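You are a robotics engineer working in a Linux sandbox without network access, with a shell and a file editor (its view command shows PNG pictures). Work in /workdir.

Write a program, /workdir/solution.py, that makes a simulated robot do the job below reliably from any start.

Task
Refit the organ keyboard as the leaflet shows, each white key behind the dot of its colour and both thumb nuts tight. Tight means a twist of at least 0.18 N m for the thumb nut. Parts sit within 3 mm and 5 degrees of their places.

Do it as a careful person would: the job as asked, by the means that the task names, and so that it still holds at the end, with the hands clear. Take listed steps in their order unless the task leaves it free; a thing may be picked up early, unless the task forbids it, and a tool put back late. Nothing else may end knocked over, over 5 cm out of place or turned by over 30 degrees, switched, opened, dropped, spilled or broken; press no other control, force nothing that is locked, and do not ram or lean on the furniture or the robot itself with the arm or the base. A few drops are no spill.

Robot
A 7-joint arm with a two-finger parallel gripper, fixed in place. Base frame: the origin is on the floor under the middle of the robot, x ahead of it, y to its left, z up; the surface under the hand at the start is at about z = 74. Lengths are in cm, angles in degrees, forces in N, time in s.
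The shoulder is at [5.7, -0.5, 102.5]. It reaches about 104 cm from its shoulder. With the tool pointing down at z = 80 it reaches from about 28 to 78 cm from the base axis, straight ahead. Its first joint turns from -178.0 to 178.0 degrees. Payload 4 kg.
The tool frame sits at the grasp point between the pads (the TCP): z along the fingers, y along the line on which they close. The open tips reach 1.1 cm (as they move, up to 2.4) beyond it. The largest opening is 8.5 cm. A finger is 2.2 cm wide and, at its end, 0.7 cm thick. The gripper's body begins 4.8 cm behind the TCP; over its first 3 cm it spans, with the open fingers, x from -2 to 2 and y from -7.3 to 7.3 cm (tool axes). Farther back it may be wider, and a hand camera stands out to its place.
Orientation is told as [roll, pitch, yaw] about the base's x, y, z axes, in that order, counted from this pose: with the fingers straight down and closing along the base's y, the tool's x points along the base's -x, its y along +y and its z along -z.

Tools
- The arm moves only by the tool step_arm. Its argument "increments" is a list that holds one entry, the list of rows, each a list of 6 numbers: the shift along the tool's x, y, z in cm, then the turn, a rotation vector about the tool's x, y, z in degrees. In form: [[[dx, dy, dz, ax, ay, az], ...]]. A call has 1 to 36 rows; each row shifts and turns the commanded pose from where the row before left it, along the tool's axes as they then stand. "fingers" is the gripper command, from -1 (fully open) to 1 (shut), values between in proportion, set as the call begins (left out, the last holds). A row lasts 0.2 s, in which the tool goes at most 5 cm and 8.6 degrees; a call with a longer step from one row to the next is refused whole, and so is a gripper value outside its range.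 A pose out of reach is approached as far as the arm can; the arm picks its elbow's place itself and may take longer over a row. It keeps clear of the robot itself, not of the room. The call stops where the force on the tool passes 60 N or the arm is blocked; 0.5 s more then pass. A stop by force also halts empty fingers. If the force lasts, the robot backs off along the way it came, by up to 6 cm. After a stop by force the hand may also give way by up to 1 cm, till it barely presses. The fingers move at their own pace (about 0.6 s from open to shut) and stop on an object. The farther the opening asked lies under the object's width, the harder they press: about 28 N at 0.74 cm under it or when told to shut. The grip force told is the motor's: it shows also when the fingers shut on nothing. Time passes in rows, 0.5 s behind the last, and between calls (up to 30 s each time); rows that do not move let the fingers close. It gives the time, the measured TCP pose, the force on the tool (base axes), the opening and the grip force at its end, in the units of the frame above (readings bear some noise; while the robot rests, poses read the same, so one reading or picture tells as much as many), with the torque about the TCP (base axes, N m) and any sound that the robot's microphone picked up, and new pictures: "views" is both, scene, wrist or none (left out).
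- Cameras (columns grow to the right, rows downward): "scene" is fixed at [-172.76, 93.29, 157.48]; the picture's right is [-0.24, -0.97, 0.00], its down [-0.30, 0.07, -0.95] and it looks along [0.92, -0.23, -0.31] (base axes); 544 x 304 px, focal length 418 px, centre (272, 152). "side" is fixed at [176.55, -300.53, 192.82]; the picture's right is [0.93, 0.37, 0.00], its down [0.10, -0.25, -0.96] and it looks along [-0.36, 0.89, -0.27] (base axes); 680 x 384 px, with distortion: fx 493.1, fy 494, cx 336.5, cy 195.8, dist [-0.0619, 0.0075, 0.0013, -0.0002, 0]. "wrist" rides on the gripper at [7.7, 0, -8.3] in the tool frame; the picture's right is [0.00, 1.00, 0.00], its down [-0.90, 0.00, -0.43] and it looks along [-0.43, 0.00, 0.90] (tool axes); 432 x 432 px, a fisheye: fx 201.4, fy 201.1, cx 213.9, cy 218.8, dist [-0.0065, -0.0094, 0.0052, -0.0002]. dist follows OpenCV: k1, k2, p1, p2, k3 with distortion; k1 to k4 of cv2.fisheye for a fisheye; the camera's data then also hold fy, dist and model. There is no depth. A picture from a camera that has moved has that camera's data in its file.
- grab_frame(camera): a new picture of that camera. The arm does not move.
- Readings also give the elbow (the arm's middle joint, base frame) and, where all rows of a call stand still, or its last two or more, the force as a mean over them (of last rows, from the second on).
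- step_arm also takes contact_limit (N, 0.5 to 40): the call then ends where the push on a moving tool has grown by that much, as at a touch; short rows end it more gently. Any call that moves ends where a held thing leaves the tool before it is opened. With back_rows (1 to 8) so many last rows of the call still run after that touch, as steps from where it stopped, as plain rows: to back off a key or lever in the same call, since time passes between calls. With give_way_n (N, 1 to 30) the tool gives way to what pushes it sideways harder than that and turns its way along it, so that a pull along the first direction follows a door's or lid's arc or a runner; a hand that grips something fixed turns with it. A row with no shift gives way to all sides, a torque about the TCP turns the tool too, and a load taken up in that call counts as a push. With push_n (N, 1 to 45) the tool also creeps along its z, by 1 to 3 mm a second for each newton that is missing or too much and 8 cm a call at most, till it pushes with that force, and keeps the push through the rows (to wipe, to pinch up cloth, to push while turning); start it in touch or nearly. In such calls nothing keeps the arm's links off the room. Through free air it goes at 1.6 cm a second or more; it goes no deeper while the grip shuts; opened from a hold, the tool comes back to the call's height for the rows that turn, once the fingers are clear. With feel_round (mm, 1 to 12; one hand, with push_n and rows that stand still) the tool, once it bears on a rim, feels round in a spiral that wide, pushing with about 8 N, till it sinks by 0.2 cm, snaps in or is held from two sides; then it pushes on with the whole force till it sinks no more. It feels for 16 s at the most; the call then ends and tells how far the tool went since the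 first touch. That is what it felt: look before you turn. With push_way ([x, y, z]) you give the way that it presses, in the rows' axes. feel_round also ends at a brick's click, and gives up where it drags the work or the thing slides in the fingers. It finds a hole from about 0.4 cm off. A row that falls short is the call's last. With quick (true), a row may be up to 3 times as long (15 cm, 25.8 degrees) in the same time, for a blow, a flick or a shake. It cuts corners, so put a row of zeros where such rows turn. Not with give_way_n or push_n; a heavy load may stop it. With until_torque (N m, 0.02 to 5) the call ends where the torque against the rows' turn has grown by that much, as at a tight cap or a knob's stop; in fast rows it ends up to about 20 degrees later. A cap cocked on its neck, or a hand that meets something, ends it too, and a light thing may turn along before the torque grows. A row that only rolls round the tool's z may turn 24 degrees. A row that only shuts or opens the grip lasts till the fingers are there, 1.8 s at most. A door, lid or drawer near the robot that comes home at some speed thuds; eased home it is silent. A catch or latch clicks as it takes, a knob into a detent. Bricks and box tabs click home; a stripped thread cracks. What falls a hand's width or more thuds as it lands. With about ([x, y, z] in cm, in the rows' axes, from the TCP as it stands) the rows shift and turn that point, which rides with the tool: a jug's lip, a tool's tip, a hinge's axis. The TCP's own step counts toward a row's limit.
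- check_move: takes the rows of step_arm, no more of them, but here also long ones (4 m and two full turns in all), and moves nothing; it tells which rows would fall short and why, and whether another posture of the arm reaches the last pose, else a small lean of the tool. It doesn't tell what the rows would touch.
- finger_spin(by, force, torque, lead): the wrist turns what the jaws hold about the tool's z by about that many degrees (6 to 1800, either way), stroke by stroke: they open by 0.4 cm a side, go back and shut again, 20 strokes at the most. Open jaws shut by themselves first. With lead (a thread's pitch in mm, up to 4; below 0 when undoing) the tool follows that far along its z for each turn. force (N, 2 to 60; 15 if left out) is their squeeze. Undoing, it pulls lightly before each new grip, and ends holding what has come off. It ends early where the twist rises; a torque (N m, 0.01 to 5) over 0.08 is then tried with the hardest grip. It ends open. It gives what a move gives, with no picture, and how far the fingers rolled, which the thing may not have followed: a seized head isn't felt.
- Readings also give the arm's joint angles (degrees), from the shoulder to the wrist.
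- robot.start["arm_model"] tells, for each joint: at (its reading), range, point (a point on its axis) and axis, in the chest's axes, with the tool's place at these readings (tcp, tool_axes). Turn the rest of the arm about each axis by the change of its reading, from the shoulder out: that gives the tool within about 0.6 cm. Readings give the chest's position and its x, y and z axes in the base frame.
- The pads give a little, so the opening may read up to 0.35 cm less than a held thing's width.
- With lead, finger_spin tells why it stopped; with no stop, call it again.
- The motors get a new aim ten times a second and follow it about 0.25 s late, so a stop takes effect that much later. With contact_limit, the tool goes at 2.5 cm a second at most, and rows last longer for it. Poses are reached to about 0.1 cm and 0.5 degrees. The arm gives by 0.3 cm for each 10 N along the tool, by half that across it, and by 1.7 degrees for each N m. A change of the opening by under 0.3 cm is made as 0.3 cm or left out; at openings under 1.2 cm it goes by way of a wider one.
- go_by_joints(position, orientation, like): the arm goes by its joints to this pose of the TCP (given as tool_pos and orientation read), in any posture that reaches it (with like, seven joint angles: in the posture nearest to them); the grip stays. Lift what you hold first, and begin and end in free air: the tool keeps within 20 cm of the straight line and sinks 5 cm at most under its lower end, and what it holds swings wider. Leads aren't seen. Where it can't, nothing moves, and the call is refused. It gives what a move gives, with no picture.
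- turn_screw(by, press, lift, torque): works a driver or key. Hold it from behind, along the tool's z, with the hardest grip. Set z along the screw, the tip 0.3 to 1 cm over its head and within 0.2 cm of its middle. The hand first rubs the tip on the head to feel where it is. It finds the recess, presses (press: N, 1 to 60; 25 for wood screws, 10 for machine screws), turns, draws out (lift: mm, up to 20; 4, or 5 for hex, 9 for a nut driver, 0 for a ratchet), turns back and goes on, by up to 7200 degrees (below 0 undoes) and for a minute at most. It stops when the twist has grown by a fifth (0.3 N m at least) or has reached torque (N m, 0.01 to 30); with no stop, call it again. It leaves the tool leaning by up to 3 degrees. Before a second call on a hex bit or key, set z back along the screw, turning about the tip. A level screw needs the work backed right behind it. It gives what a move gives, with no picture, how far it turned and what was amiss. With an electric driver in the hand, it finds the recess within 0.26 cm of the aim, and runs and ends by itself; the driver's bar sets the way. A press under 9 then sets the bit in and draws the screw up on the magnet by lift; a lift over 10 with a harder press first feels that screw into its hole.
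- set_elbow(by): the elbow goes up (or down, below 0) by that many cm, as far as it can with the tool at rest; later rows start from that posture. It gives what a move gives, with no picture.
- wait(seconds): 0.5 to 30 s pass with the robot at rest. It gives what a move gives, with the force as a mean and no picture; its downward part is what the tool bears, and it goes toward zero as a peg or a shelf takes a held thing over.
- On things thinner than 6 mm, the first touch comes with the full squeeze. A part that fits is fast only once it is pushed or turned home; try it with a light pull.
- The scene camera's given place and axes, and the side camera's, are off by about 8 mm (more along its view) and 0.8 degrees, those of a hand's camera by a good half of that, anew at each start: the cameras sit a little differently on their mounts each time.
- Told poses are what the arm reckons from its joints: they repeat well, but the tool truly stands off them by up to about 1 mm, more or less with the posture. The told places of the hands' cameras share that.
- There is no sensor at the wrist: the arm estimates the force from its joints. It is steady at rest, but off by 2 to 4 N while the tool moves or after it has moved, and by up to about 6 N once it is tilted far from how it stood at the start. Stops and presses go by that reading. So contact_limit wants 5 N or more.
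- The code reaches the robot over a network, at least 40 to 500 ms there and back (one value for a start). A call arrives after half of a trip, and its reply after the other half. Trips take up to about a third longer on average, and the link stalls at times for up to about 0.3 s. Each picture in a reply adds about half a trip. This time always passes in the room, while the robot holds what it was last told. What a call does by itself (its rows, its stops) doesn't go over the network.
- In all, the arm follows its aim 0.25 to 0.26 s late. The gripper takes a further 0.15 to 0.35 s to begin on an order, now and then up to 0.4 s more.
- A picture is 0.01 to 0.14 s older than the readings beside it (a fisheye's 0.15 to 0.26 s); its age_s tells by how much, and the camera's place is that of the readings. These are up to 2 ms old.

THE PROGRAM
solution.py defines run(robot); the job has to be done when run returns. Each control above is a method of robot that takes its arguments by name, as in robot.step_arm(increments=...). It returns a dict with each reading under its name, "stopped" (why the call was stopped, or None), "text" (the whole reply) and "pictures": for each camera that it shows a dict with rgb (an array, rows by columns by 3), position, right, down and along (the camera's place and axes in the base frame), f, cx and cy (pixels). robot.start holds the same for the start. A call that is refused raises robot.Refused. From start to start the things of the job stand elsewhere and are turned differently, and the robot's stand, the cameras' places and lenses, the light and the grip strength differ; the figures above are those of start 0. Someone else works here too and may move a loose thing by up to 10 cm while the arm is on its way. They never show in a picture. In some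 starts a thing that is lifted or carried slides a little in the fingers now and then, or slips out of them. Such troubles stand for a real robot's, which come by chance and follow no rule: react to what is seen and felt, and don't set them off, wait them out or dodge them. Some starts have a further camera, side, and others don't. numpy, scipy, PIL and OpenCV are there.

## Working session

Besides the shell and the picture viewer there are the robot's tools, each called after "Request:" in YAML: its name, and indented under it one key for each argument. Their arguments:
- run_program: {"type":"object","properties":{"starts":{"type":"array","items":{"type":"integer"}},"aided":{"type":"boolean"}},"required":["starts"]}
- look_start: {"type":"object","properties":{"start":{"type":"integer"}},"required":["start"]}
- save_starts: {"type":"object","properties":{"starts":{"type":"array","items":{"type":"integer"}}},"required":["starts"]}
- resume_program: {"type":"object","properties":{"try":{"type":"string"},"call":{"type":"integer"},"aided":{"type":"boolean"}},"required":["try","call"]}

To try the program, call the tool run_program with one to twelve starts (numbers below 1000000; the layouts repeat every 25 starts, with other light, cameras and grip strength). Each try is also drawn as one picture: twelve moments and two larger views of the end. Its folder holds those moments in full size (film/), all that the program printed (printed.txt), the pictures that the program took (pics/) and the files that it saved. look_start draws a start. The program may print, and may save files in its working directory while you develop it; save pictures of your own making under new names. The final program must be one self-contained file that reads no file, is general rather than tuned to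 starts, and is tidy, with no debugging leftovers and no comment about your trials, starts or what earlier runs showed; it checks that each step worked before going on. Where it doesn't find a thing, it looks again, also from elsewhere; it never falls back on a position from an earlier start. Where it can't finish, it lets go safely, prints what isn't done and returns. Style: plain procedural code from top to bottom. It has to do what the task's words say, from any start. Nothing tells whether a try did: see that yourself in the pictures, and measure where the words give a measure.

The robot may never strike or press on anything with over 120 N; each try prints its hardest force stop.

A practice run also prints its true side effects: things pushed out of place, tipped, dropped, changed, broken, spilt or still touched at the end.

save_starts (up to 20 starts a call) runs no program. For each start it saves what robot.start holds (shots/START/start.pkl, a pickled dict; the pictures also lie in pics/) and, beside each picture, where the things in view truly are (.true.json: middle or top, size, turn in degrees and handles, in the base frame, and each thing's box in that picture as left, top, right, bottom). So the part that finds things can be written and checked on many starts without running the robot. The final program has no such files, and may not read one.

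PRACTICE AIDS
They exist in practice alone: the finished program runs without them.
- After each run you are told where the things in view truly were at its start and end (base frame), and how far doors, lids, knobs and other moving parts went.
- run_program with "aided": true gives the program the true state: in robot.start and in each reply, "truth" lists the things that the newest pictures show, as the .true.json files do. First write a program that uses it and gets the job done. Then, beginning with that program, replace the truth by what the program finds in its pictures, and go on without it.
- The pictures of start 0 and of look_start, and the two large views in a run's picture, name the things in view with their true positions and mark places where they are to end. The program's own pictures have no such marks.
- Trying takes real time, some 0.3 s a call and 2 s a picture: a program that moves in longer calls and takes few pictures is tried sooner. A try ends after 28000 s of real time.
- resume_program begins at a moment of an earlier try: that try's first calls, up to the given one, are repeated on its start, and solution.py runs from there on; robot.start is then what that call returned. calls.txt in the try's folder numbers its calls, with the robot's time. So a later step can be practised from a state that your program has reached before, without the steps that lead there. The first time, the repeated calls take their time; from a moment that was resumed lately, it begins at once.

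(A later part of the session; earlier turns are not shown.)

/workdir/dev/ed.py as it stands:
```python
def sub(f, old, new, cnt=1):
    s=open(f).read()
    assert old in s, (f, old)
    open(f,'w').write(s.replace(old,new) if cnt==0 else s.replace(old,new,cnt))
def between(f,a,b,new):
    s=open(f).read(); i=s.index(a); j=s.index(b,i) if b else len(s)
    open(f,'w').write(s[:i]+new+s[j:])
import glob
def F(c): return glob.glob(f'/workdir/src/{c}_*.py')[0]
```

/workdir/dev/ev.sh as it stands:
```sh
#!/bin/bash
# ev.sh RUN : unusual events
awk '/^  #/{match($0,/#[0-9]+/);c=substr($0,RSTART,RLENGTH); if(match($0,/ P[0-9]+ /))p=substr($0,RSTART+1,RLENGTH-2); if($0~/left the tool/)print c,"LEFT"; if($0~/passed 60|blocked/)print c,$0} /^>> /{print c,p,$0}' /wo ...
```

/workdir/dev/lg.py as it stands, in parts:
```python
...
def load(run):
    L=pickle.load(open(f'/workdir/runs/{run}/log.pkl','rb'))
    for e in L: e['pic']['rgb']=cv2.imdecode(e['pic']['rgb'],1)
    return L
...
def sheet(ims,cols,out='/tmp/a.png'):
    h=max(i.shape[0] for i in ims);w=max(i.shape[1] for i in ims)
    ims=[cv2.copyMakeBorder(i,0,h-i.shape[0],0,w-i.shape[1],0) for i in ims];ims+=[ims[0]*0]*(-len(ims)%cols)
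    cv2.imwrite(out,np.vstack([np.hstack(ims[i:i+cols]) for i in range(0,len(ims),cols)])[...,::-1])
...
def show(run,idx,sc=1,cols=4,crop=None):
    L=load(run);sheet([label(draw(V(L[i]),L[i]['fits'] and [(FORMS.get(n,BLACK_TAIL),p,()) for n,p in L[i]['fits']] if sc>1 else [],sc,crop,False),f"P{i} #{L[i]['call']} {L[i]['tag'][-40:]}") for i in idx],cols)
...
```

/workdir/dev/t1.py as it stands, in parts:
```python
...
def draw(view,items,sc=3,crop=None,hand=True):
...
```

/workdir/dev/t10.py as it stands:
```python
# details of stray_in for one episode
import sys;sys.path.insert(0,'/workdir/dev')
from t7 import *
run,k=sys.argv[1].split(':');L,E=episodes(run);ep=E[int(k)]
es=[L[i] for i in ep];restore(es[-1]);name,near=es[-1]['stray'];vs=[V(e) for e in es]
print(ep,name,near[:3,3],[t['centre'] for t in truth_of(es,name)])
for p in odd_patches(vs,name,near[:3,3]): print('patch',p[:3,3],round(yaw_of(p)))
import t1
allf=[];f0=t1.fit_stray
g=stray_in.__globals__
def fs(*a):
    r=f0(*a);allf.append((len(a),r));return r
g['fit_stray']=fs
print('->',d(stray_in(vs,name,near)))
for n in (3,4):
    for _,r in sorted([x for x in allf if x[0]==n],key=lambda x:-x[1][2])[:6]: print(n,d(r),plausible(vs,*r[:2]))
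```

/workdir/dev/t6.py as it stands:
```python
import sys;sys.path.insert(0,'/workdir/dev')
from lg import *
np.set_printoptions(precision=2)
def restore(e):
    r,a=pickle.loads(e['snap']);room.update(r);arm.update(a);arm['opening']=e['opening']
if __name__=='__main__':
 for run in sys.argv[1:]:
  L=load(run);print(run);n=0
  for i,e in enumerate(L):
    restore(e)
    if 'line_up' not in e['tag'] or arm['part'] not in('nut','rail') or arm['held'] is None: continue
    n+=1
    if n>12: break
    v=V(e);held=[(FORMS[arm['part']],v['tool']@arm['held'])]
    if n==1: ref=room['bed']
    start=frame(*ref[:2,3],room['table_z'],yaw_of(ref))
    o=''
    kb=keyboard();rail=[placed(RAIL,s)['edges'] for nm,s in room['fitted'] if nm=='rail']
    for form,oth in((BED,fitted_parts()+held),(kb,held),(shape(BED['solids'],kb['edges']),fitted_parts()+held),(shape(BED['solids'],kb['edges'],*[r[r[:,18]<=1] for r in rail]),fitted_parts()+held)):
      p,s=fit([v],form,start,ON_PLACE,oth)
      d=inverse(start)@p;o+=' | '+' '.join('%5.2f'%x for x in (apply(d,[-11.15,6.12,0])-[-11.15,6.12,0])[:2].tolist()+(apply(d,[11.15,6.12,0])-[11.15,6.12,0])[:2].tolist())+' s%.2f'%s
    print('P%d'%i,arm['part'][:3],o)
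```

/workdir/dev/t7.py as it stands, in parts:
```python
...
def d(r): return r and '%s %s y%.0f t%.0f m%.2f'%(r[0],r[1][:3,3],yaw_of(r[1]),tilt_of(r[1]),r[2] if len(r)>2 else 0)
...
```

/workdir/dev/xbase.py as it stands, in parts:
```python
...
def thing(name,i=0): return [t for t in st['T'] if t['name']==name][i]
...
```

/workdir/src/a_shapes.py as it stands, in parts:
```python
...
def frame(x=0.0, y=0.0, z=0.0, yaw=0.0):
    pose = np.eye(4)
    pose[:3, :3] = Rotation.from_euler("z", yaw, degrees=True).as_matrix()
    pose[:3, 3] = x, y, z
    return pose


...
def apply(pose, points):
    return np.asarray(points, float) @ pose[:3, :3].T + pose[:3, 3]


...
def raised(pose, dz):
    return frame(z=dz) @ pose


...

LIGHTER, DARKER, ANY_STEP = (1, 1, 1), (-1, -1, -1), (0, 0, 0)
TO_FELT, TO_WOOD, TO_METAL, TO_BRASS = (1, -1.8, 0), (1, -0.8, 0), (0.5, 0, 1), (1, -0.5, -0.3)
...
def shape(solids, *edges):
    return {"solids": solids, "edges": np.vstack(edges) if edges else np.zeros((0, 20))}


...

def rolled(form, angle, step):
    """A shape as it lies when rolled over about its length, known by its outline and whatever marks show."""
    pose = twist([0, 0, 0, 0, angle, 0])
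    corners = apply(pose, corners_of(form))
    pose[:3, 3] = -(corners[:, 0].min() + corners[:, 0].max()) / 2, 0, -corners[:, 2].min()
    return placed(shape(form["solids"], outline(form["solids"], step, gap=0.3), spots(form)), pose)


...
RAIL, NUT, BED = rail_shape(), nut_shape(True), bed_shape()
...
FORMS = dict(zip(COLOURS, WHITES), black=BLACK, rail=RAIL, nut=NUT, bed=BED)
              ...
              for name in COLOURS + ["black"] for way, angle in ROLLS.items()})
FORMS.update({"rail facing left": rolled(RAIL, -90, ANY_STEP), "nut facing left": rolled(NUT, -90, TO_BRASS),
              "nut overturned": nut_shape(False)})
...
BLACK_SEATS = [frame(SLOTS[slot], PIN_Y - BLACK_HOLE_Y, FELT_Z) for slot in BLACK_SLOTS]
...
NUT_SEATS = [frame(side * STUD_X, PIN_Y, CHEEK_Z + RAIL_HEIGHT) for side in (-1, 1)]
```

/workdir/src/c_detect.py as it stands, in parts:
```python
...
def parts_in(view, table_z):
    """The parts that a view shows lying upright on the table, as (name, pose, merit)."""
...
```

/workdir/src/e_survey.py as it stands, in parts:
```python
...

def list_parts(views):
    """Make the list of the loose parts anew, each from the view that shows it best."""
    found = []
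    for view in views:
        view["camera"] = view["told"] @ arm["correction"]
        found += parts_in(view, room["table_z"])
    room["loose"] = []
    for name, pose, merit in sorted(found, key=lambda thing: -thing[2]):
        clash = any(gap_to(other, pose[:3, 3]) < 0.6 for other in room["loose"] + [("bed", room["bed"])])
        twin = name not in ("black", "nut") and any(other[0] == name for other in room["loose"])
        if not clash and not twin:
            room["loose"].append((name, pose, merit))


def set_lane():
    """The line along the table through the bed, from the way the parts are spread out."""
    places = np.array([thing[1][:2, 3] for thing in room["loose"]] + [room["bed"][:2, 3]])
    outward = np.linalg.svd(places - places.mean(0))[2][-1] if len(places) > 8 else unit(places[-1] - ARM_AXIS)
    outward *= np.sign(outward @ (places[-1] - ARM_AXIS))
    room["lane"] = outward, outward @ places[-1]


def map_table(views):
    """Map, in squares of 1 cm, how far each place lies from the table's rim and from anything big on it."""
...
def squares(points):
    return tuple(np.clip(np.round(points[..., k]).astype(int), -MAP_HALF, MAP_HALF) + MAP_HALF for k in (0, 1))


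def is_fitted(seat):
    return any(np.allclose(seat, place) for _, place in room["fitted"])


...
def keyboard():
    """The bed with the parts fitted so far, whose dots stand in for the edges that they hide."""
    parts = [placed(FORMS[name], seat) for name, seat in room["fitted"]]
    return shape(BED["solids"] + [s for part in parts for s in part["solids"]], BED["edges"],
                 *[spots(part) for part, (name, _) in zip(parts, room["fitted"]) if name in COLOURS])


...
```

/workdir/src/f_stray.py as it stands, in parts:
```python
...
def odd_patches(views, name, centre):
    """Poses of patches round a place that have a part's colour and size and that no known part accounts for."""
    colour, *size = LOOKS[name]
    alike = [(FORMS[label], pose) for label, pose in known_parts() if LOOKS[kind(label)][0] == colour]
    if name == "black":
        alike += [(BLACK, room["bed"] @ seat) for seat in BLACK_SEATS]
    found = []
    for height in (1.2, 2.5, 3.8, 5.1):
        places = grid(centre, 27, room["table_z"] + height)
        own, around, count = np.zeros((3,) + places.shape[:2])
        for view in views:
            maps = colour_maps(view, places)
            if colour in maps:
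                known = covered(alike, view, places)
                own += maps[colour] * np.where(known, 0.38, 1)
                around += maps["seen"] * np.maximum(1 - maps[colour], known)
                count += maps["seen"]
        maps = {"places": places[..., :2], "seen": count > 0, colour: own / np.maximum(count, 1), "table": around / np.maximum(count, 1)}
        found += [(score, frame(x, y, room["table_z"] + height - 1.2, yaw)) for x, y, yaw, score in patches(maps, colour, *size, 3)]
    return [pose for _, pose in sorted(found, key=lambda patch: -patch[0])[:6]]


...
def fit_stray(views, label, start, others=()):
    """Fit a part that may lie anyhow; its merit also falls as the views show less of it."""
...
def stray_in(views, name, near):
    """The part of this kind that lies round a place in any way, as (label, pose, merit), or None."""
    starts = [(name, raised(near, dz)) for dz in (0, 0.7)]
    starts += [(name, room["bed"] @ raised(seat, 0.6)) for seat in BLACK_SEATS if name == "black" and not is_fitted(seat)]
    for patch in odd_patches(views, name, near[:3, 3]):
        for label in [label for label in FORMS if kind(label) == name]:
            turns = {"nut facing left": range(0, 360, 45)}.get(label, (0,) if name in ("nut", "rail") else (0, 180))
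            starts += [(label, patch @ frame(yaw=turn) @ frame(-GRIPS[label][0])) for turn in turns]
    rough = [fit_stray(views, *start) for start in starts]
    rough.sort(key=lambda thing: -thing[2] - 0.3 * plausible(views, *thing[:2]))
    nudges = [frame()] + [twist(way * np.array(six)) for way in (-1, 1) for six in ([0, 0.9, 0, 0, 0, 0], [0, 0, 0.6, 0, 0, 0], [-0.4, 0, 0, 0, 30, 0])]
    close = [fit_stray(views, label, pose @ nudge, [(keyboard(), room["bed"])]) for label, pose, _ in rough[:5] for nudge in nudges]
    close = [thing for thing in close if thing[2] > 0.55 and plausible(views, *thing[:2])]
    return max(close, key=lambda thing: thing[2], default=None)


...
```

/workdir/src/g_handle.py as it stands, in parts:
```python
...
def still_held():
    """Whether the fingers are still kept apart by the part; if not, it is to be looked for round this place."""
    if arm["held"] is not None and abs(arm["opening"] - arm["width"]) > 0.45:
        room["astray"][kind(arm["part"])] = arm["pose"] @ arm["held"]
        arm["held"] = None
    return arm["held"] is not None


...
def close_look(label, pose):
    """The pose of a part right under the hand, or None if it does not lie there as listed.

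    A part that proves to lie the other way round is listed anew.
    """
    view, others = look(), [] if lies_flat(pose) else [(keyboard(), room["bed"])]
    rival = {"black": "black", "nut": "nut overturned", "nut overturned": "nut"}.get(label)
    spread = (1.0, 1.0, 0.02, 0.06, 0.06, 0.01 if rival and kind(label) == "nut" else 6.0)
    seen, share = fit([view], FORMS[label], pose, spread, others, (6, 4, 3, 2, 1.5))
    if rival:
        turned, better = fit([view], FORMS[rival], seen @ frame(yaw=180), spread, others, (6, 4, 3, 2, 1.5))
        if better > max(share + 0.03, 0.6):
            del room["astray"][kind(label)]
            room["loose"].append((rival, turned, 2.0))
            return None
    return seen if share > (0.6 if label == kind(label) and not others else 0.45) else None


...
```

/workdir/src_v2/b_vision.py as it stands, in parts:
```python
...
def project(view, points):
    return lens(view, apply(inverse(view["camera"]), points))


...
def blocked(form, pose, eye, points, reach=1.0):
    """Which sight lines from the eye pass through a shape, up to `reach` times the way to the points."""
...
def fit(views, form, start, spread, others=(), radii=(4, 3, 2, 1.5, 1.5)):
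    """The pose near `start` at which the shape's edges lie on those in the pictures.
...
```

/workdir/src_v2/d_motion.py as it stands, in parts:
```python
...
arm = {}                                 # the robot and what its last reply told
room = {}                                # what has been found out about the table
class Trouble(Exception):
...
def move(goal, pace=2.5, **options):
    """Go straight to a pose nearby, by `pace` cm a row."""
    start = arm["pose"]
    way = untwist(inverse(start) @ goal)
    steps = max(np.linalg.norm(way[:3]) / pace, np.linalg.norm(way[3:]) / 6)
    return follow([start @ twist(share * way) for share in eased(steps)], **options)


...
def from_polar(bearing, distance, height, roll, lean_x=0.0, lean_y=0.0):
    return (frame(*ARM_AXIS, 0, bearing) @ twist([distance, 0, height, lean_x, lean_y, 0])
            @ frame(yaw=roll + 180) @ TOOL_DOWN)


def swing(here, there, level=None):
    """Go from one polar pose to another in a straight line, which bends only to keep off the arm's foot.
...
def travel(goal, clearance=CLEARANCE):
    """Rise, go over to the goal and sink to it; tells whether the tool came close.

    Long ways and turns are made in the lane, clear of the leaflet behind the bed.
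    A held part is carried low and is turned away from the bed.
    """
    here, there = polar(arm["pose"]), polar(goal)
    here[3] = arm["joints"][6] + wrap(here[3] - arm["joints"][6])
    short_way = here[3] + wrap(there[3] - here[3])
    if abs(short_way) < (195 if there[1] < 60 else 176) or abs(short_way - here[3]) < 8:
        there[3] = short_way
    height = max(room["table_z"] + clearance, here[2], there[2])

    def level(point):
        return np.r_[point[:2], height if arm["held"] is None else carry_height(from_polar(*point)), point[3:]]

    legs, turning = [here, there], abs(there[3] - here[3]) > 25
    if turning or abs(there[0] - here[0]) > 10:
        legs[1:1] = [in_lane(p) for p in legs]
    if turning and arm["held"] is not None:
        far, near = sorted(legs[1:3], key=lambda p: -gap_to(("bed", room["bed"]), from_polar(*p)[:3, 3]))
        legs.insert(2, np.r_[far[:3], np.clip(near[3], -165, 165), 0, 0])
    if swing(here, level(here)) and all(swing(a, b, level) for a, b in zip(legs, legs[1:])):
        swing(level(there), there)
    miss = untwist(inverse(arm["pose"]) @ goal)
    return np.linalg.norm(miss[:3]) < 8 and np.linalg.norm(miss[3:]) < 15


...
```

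View /tmp/a.png

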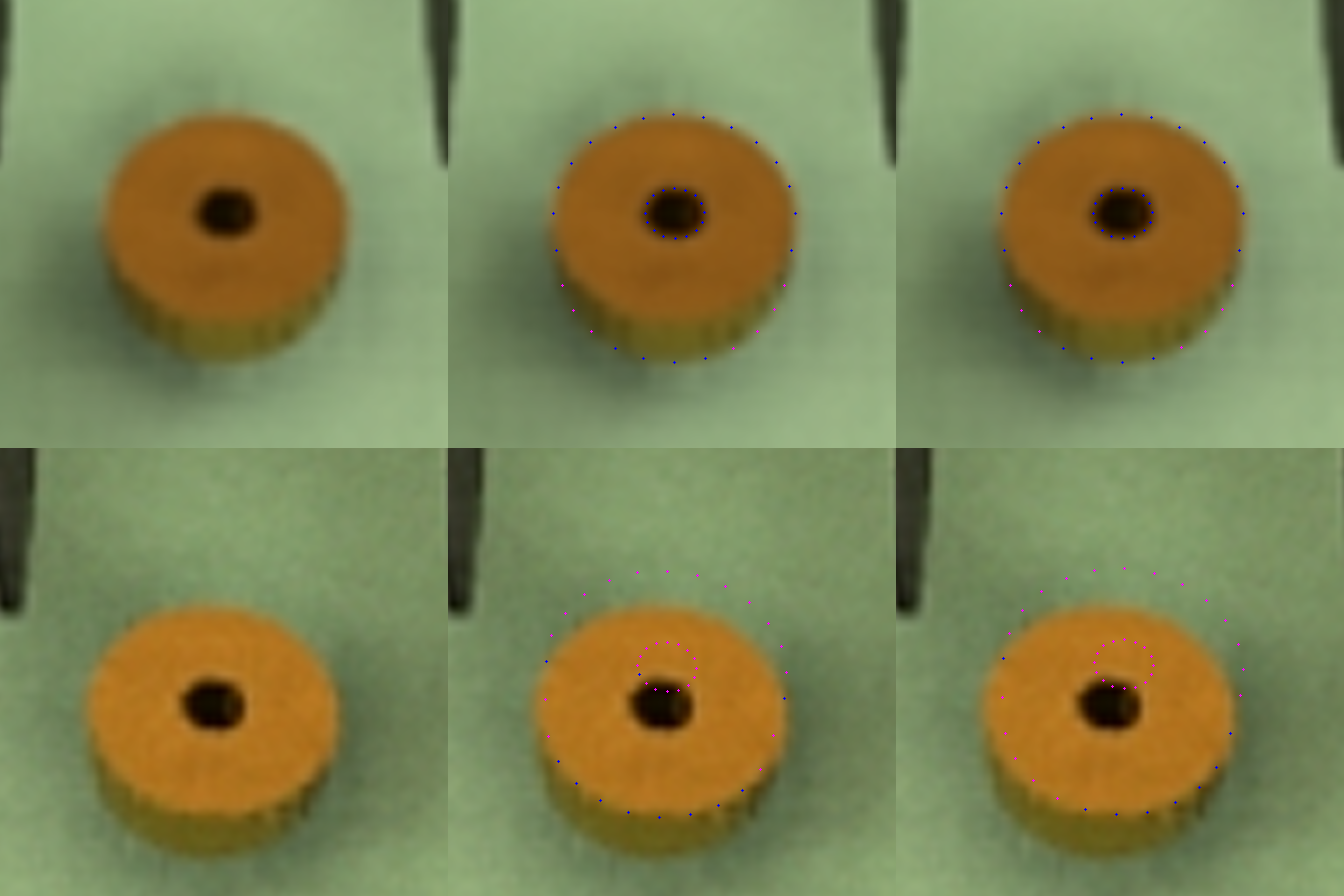

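```bash
cd /workdir && grep -n -B1 -A22 "#640 " runs/025_start15/trace.txt | cut -c1-210; python3 - <<'E'
import sys;sys.path.insert(0,'dev')
from ed import *
sub(F('g'),"""    seen, share = fit([view], FORMS[label], pose, spread, others, (6, 4, 3, 2, 1.5))
    if rival:
""","""    seen, share = pose, 0.0
    for nudge in ((0, 0), (0.5, 0), (-0.5, 0), (0, 0.6), (0, -0.6)):
        if share < 0.75:
            again = fit([view], FORMS[label], pose @ frame(*nudge), spread, others, (6, 4, 3, 2, 1.5))
            seen, share = max((seen, share), again, key=lambda f: f[1])
    if rival:
""")
sub(F('a'),'''def rolled(form, angle, step):
    """A shape as it lies when rolled over about its length, known by its outline and whatever marks show."""''','''def rolled(form, angle, step):
    """A shape as it lies when rolled over about its length, known by its outline and whatever spots show."""''')
sub(F('a'),'"nut facing left": rolled(NUT, -90, TO_BRASS)','"nut facing left": rolled(shape(NUT["solids"]), -90, TO_BRASS)')
sub(F('f'),"""    starts += [(name, room["bed"] @ raised(seat, 0.6)) for seat in BLACK_SEATS if name == "black" and not is_fitted(seat)]
""","""    seats = {"black": BLACK_SEATS, "nut": NUT_SEATS}.get(name, [])
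    starts += [(name, room["bed"] @ raised(seat, 0.6)) for seat in seats if not is_fitted(seat)]
""")
sub(F('e'),"""        found += parts_in(view, room["table_z"])
""","""        found += [thing for thing in parts_in(view, room["table_z"]) if room["margin"][squares(thing[1][:3, 3])] > 0
                  and not blocked(keyboard(), room["bed"], view["camera"][:3, 3], thing[1][:3, 3] + [0, 0, 1])]
""")
sub(F('e'),"""    for view in views:
        view["camera"] = view["told"] @ arm["correction"]
        found +=""","""    for view in views:
        found +=""")
sub(F('e'),"""            list_parts(views)
            set_lane()
            map_table(views)
""","""            for view in views:
                view["camera"] = view["told"] @ arm["correction"]
            map_table(views)
            list_parts(views)
            set_lane()
""")
E
python3 dev/t7.py 025_start12:11,12,13,14,15 025_start15:6,7,8 025_start13:9 025_start14:13,14 023_start8:10,11
```

```text
946->> ends nut [0.08 0.1  0.38 0.09 0.1  0.41]
947:  #640 t=1355 do_stage/install/lower_in/line_up/move p=[52.26  6.51 83.63] pol=[  8.  47. 150.  -0.  -0.] w=2.61 F=[-2.1 -3.5 13.8] j3,7=-65,104  
948-  #641 t=1356 do_stage/install/lower_in/line_up/look P143 p=[52.28  6.54 83.64] pol=[  8.  47. 150.  -0.   0.] w=2.61 F=[-2.1 -3.5 13.9] j3,7=-65,104  
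949->> held nut [-0.04  0.08 -0.07  0.01 -0.    0.  ] True share 0.85
950->> bed True [ 46.92  -4.85  73.99  -0.08  -0.07 -86.5 ] share 0.78
951->> ends nut [0.11 0.06 0.3  0.11 0.06 0.3 ]
952-  #642 t=1358 do_stage/install/lower_in/line_up/move p=[52.29  6.56 83.38] pol=[  8.  47. 150.  -0.   0.] w=2.55 F=[-3.1 -6.1 15.2] j3,7=-65,104  
953-  #643 t=1359 do_stage/install/lower_in/line_up/look P144 p=[52.29  6.51 83.34] pol=[  8.  47. 150.  -0.   0.] w=2.55 F=[-3.1 -6.1 15.2] j3,7=-65,104  
954->> held nut [-0.05  0.3  -0.07  0.01 -0.    0.  ] True share 0.21
955->> LOWER nut False
956-  #644 t=1360 do_stage/install/put_down/travel/swing p=[52.18  6.72 83.33] pol=[  8.  47. 150.   0.   0.] w=2.55 F=[ 0.1 -1.3  0.6] j3,7=-65,105  
957-  #645 t=1361 do_stage/install/put_down/look P145 p=[52.18  6.77 83.35] pol=[  8.  47. 150.   0.   0.] w=2.55 F=[ 0.  -1.3  0.6] j3,7=-65,105  
958->> held nut [-0.05  0.3  -0.07  0.01  0.    0.  ] True share 0.17
959-  #646 t=1363 do_stage/install/put_down/lay_down/move p=[52.74  6.92 83.35] pol=[  8.  47. 150.   0.   0.] w=2.55 F=[-1.  -0.9  3.2] j3,7=-65,105 stopped in row 2: the force on the tool changed by as much a
960-  #647 t=1364 do_stage/install/put_down/lay_down/move p=[52.93  6.92 83.37] pol=[  8.  47. 150.   0.   0.] w=2.55 F=[-1.5 -1.6  1.3] j3,7=-65,105 stopped in row 5: the force on the tool changed by as much a
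961-  #648 t=1366 do_stage/install/put_down/lay_down/set_fingers p=[52.94  6.92 83.37] pol=[  8.  47. 150.   0.   0.] w=3.84 F=[-0.9 -1.3  0.7] j3,7=-65,105  
962-  #649 t=1368 do_stage/install/put_down/move p=[53.01  6.89 87.37] pol=[  8.  48. 150.   0.   0.] w=3.84 F=[-0.3 -1.   0.3] j3,7=-67,108  
963->> PUT
964->> GRIP nut [0. 0. 0.] 0.7
965-  #650 t=1370 do_stage/install/pick_up/pick_up/grasp/set_fingers p=[53.02  6.9  87.29] pol=[  8.  48. 150.   0.   0.] w=3.24 F=[-0.2 -1.   0.6] j3,7=-67,108  
966-  #651 t=1371 do_stage/install/pick_up/pick_up/grasp/travel/swing p=[53.23  6.9  83.81] pol=[  8.  48. 150.  -0.   0.] w=3.24 F=[ 0.8 -1.   0.1] j3,7=-64,106  
967-  #652 t=1374 do_stage/install/pick_up/pick_up/grasp/straighten_arm p=[53.2   6.87 83.83] pol=[  8.  48. 150.  -0.   0.] w=3.24 F=[ 0.4 -1.3 -0.5] j3,7=-18,137  
968-  #653 t=1375 do_stage/install/pick_up/pick_up/grasp/move p=[53.25  6.93 83.14] pol=[  8.  48. 150.  -0.   0.] w=3.27 F=[ 0.4 -0.6  0.6] j3,7=-18,136 stopped in row 3: the force on the tool changed by as mu
969-  #654 t=1376 do_stage/install/pick_up/pick_up/grasp/close_look/look P146 p=[53.16  6.83 83.15] pol=[  8.  48. 150.  -0.   0.] w=3.24 F=[ 0.8 -1.  -0.7] j3,7=-18,136  
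start12 11 P184 3s nut -> nut [60.3  23.76 73.91] y-107 t3 m0.74 err 0.1 
start12 12 P188 3s nut -> nut [60.19 23.77 73.95] y-1 t4 m0.72 err 0.1 WAS []
start12 13 P209 3s nut -> nut overturned [62.82 24.46 73.81] y2 t2 m0.77  
start12 14 P215 3s nut -> nut overturned [54.64 15.21 73.83] y-2 t3 m0.73 err 0.2 
start12 15 P219 3s nut -> None true [[53.8, 14.7, 75.2]] 
start15 6 P131 3s nut -> nut [52.39  6.57 79.3 ] y-2 t1 m0.64 err 0.2 WAS []
start15 7 P136 2s nut -> nut [ 46.5  -32.99  73.95] y2 t8 m0.77 err 40.3 
start15 8 P147 2s nut -> None true [[52.3, 6.5, 80.1]] 
start13 9 P154 2s nut -> nut [37.42 47.61 79.3 ] y-5 t3 m0.71 err 33.2 
start14 13 P187 3s nut -> nut [66.6  37.23 73.92] y2 t4 m0.82 err 0.2 
start14 14 P198 2s nut -> nut [55.54 18.11 73.91] y-1 t4 m0.82 err 0.1 
start8 10 P334 2s nut -> nut [52.29 26.44 73.96] y-2 t8 m0.76  WAS nut overturned [52.46 26.78 74.  ] y0 t6 m0.00
start8 11 P338 2s nut -> nut [52.36 26.44 73.93] y-102 t7 m0.67  WAS nut overturned [52.34 26.8  73.91] y0 t8 m0.00
```

```bash
cd /workdir && python3 - <<'E'
import sys;sys.path.insert(0,'dev')
from ed import *
sub(F('d'),"""    if swing(here, level(here)) and all(swing(a, b, level) for a, b in zip(legs, legs[1:])):
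""","""    risen = swing(here, level(here)) or (still_held() == carrying and move(from_polar(*level(here))))
    if risen and all(swing(a, b, level) for a, b in zip(legs, legs[1:])):
""")
E
python3 dev/t10.py 025_start12:15; cat > /tmp/v.py <<'E'
import sys;sys.path.insert(0,'/workdir/dev')
from t7 import *
L=load('025_start12');ims=[]
restore(L[221]);vs=[V(L[i]) for i in (219,220,221)]
for step in (TO_BRASS,ANY_STEP,(0.3,-0.3,-1)):
  FORMS['nut facing left']=rolled(shape(NUT["solids"]), -90, step)
  rs=sorted((fit_stray(vs,'nut facing left',frame(54.1,14.6,room['table_z'],y)) for y in range(0,360,45)),key=lambda r:-r[2]);print([d(r) for r in rs[:3]]);r=rs[0]
  print([round(fit_stray(vs,l,frame(54,14.7,room['table_z']))[2],2) for l in ('nut','nut overturned')])
  for v in vs:
    c=(431-project(v,[[53.8,14.7,75.2]])[0]).astype(int)
    ims.append(draw(v,[(FORMS[r[0]],r[1],())],8,(c[0]-20,c[1]-20,c[0]+20,c[1]+20),False))
sheet(ims,3)
E
python3 /tmp/v.py
```

```text
[219, 220, 221] nut [54.69 15.34 75.17] [[53.8, 14.7, 75.2]]
patch [53.94 14.84 74.  ] 0
patch [53.94 14.84 75.3 ] 0
patch [50.19 30.34 76.6 ] 0
patch [51.69 28.59 74.  ] 0
patch [77.94 40.34 75.3 ] 0
patch [49.94 31.09 75.3 ] 0
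-> None
3 nut facing left [53.87 14.73 73.9 ] y-116 t3 m0.53 True
3 nut facing left [53.88 14.72 73.89] y-115 t3 m0.52 True
3 nut facing left [53.92 14.81 73.98] y-119 t4 m0.47 True
3 nut facing left [54.06 15.05 74.06] y-118 t12 m0.47 True
3 nut overturned [49.95 30.13 76.31] y0 t11 m0.44 False
3 nut [52.68 27.65 74.58] y-8 t57 m0.41 False
4 nut facing left [53.82 14.75 73.89] y-116 t1 m0.54 True
4 nut facing left [53.72 14.81 73.89] y-117 t6 m0.54 True
4 nut facing left [53.72 14.81 73.89] y-117 t6 m0.54 True
4 nut facing left [53.89 14.72 73.91] y-117 t4 m0.53 True
4 nut facing left [53.93 14.7  73.92] y-117 t6 m0.53 True
4 nut facing left [53.94 14.7  73.91] y-117 t6 m0.53 True
['nut facing left [53.88 14.72 73.89] y-116 t3 m0.52', 'nut facing left [53.96 14.69 73.92] y-118 t7 m0.52', 'nut facing left [54.45 15.27 74.18] y-162 t28 m0.39']
[0.24, 0.29]
['nut facing left [54.07 14.62 73.92] y-116 t8 m0.85', 'nut facing left [54.06 14.4  74.14] y-90 t12 m0.65', 'nut facing left [53.93 14.89 73.78] y47 t3 m0.57']
[0.24, 0.29]
['nut facing left [54.01 14.65 73.92] y-116 t5 m0.78', 'nut facing left [53.89 14.71 73.92] y-116 t1 m0.76', 'nut facing left [54.16 14.89 73.79] y75 t8 m0.51']
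[0.24, 0.29]
```

View /tmp/a.png

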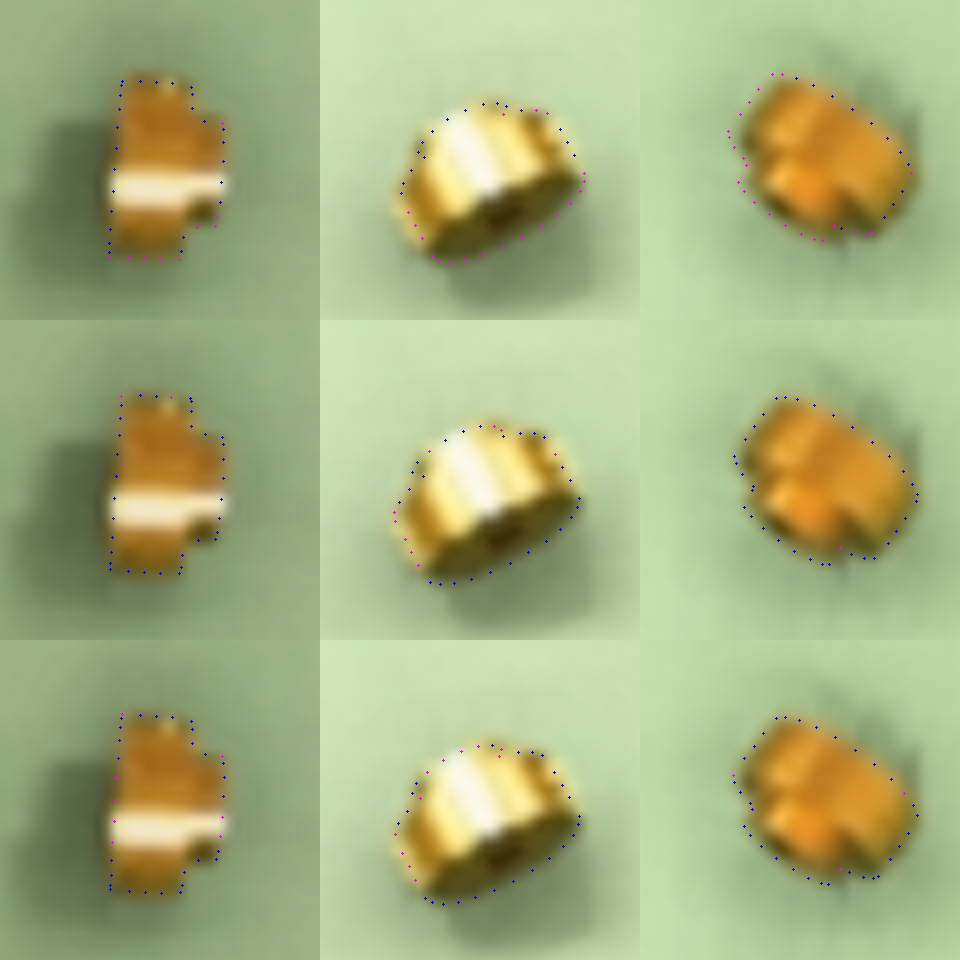

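```bash
cd /workdir && python3 - <<'E'
import sys;sys.path.insert(0,'dev')
from ed import *
sub(F('a'),'rolled(shape(NUT["solids"]), -90, TO_BRASS)','rolled(shape(NUT["solids"]), -90, LESS_BLUE)')
sub(F('a'),'LIGHTER, DARKER, ANY_STEP = (1, 1, 1), (-1, -1, -1), (0, 0, 0)','LIGHTER, DARKER, LESS_BLUE, ANY_STEP = (1, 1, 1), (-1, -1, -1), (0.3, -0.3, -1), (0, 0, 0)')
sub(F('d'),"""(still_held() == carrying and move(from_polar(*level(here))))""","""move(from_polar(*level(here)))""")
E
dev/ev.sh 025_start14 | sed -n '/black/p' | head -32; python3 dev/t7.py 025_start14:3,4,6,9
```

```text
#331 P81 INJECT black  [-7.2 1.5 5.7 -0.2 -0.4 -0.1]
#333 P81 LOWER black False
#347 P84 STRAY black ('black facing left', ([37.83, 46.67, 77.5 ]), (135.5), 'tilt 36 share 0.65')
#347 P84 GRIP black facing left [0. 0. 0.] 0.7
#355 P85 NOT THERE black facing left share 0.40
#355 P85 PICK black facing left False
#369 P88 STRAY black ('black', ([44.47, 40.71, 76.42]), (-43.5), 'tilt 15 share 0.61')
#369 P88 GRIP black [0. 0. 0.] 0.7
#377 P89 NOT THERE black share 0.51
#377 P89 PICK black False
#391 P92 STRAY black ('black', ([44.5 , 40.59, 76.24]), (-44.5), 'tilt 5 share 0.58')
#391 P92 GRIP black [0. 0. 0.85] 1.5
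#399 P93 NOT THERE black share 0.35
#399 P93 PICK black False
#413 P96 STRAY black ('black facing left', ([38.87, 46.2 , 77.31]), (-44.4), 'tilt 32 share 0.68')
#413 P96 GRIP black facing left [0. 0. 0.] 0.7
#421 P97 NOT THERE black facing left share 0.35
#421 P97 PICK black facing left False
#435 P100 STRAY black ('black', ([46.52, 38.87, 76.62]), (-44.1), 'tilt 15 share 0.57')
#435 P100 GRIP black [0. 0. 0.85] 1.5
#443 P101 NOT THERE black share 0.26
#443 P101 PICK black False
#457 P104 STRAY black ('black facing right', ([37.77, 45.68, 77.64]), (-41.9), 'tilt 10 share 0.66')
#457 P104 GRIP black facing right [0. 0. 0.3] 1.5
#487 P110 STRAY black ('black facing right', ([53.26, 19.32, 73.89]), (97.4), 'tilt 1 share 0.94')
#502 P111 TURNED black facing right
#510 P114 STRAY black ('black', ([53.74, 18.46, 73.98]), (94.8), 'tilt 0 share 0.93')
#522 P116 LOWER black False
#530 P119 STRAY black ('black', ([54.67, 18.2 , 73.97]), (98.4), 'tilt 1 share 0.92')
   -> black
   -> black
#709 P155 INJECT black  [ 4.9 1.4 5.8 -0.4 0. 0.1]
start14 3 P82 4s black -> black facing left [37.83 46.67 77.5 ] y136 t36 m0.65 err 1.6 
start14 4 P86 4s black -> black [44.47 40.71 76.42] y-43 t15 m0.61 err 7.9 
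start14 6 P94 4s black -> black facing left [38.87 46.2  77.31] y-44 t32 m0.68 err 1.6 
start14 9 P108 4s black -> black facing right [53.26 19.32 73.89] y97 t1 m0.94 err 0.2 
```

View /tmp/a.png

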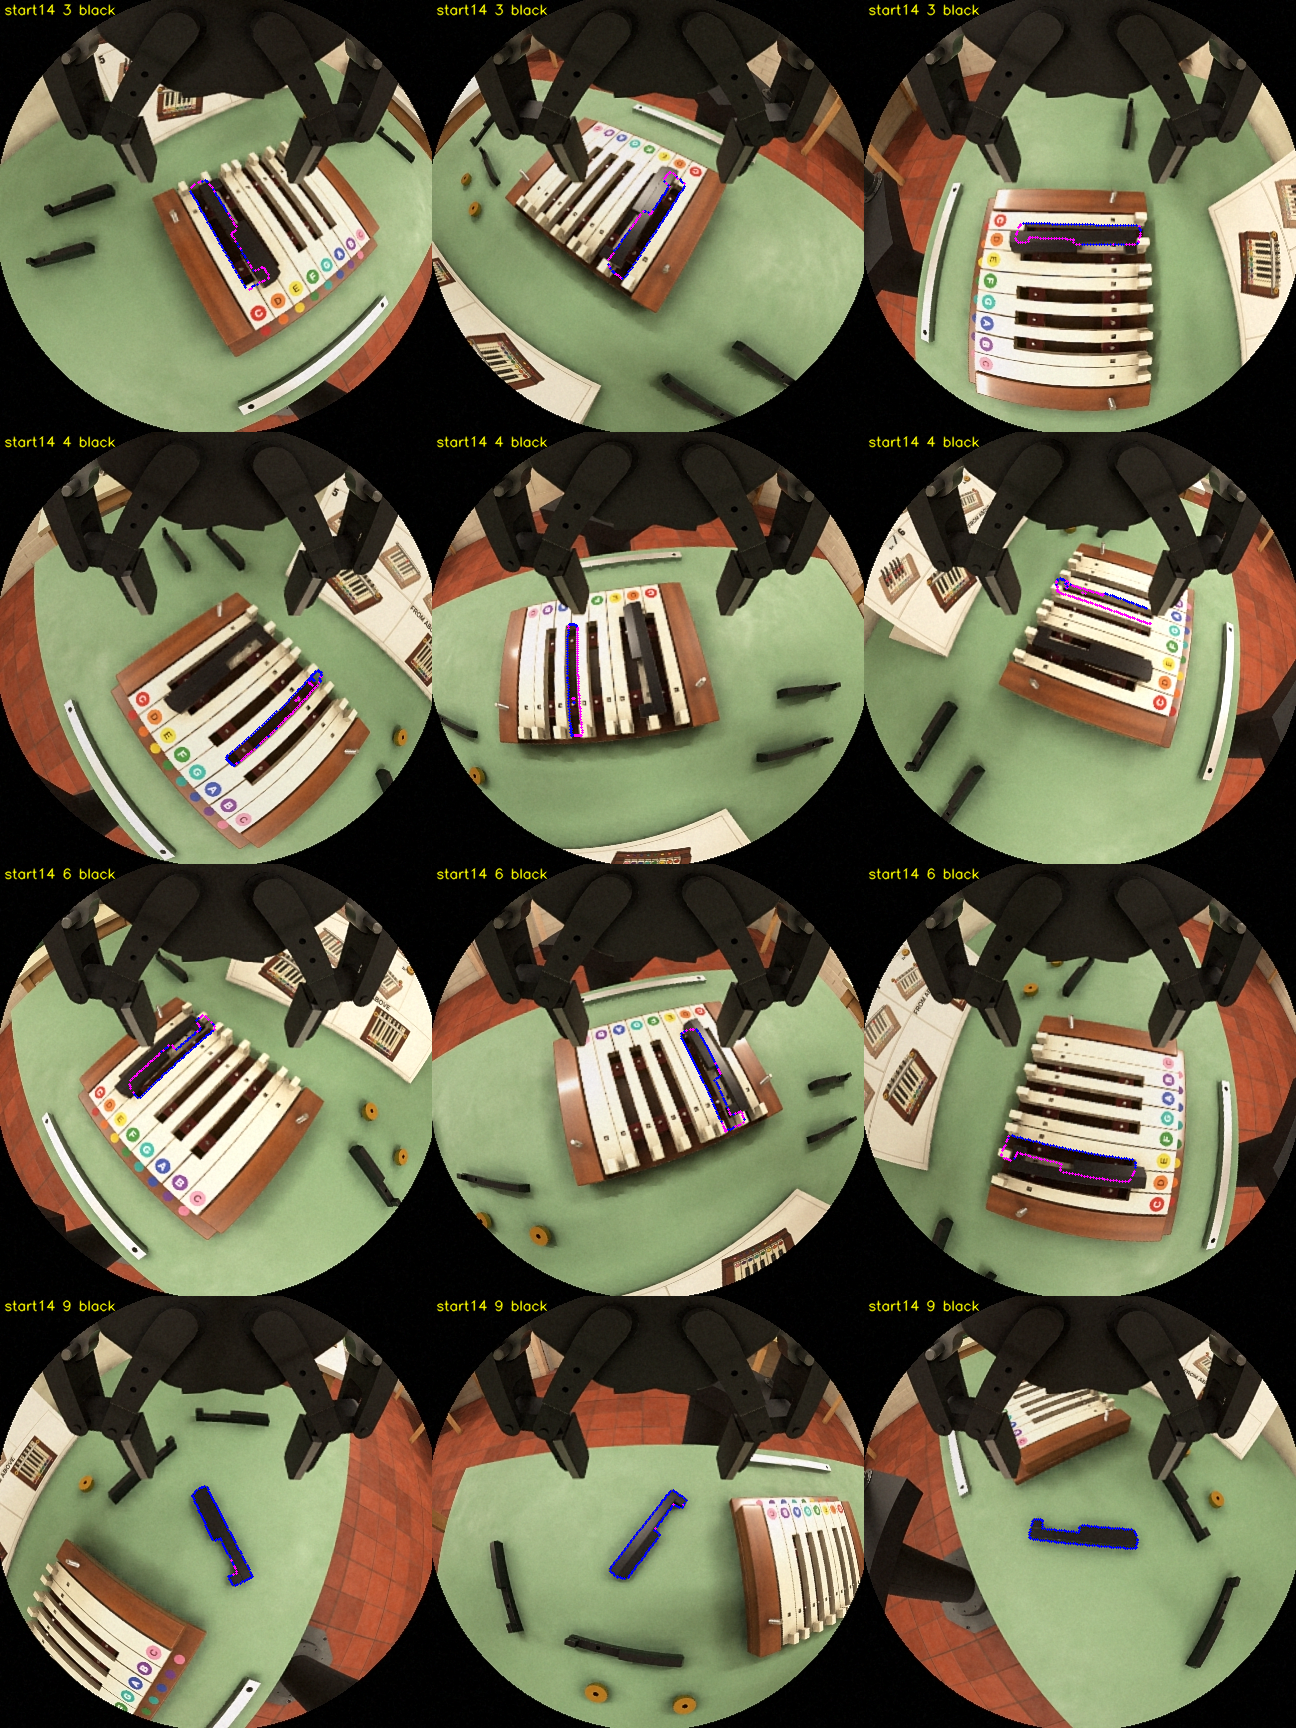

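```bash
cd /workdir && cat > /tmp/v.py <<'E'
import sys;sys.path.insert(0,'/workdir/dev')
from t7 import *
ims=[]
for run,i in (('025_start14',83),('025_start14',84),('025_start12',100),('023_start8',111),('025_start15',107),('025_start13',92)):
    L=load(run);e=L[i];restore(e);v=V(e)
    c=project(v,apply(room['bed'],[[0,1,3]]))[0].astype(int).clip(100,331)
    rgb=cv2.GaussianBlur(v['rgb'],(0,0),.8)+4;r,g,b=np.moveaxis(rgb,-1,0)
    m=np.clip((np.log(r/b))/1.0,0,1)*255;dark=rgb.max(-1)<110
    o=np.dstack([m,255-m,m*0])*dark[...,None]
    cr=lambda a:cv2.resize(np.uint8(a[c[1]-100:c[1]+100,c[0]-100:c[0]+100]),None,fx=2,fy=2)
    ims+=[cr(255*(v['rgb']/255)**.55),cr(o)]
sheet(ims,4)
E
python3 /tmp/v.py
```

```text
(no output)
```

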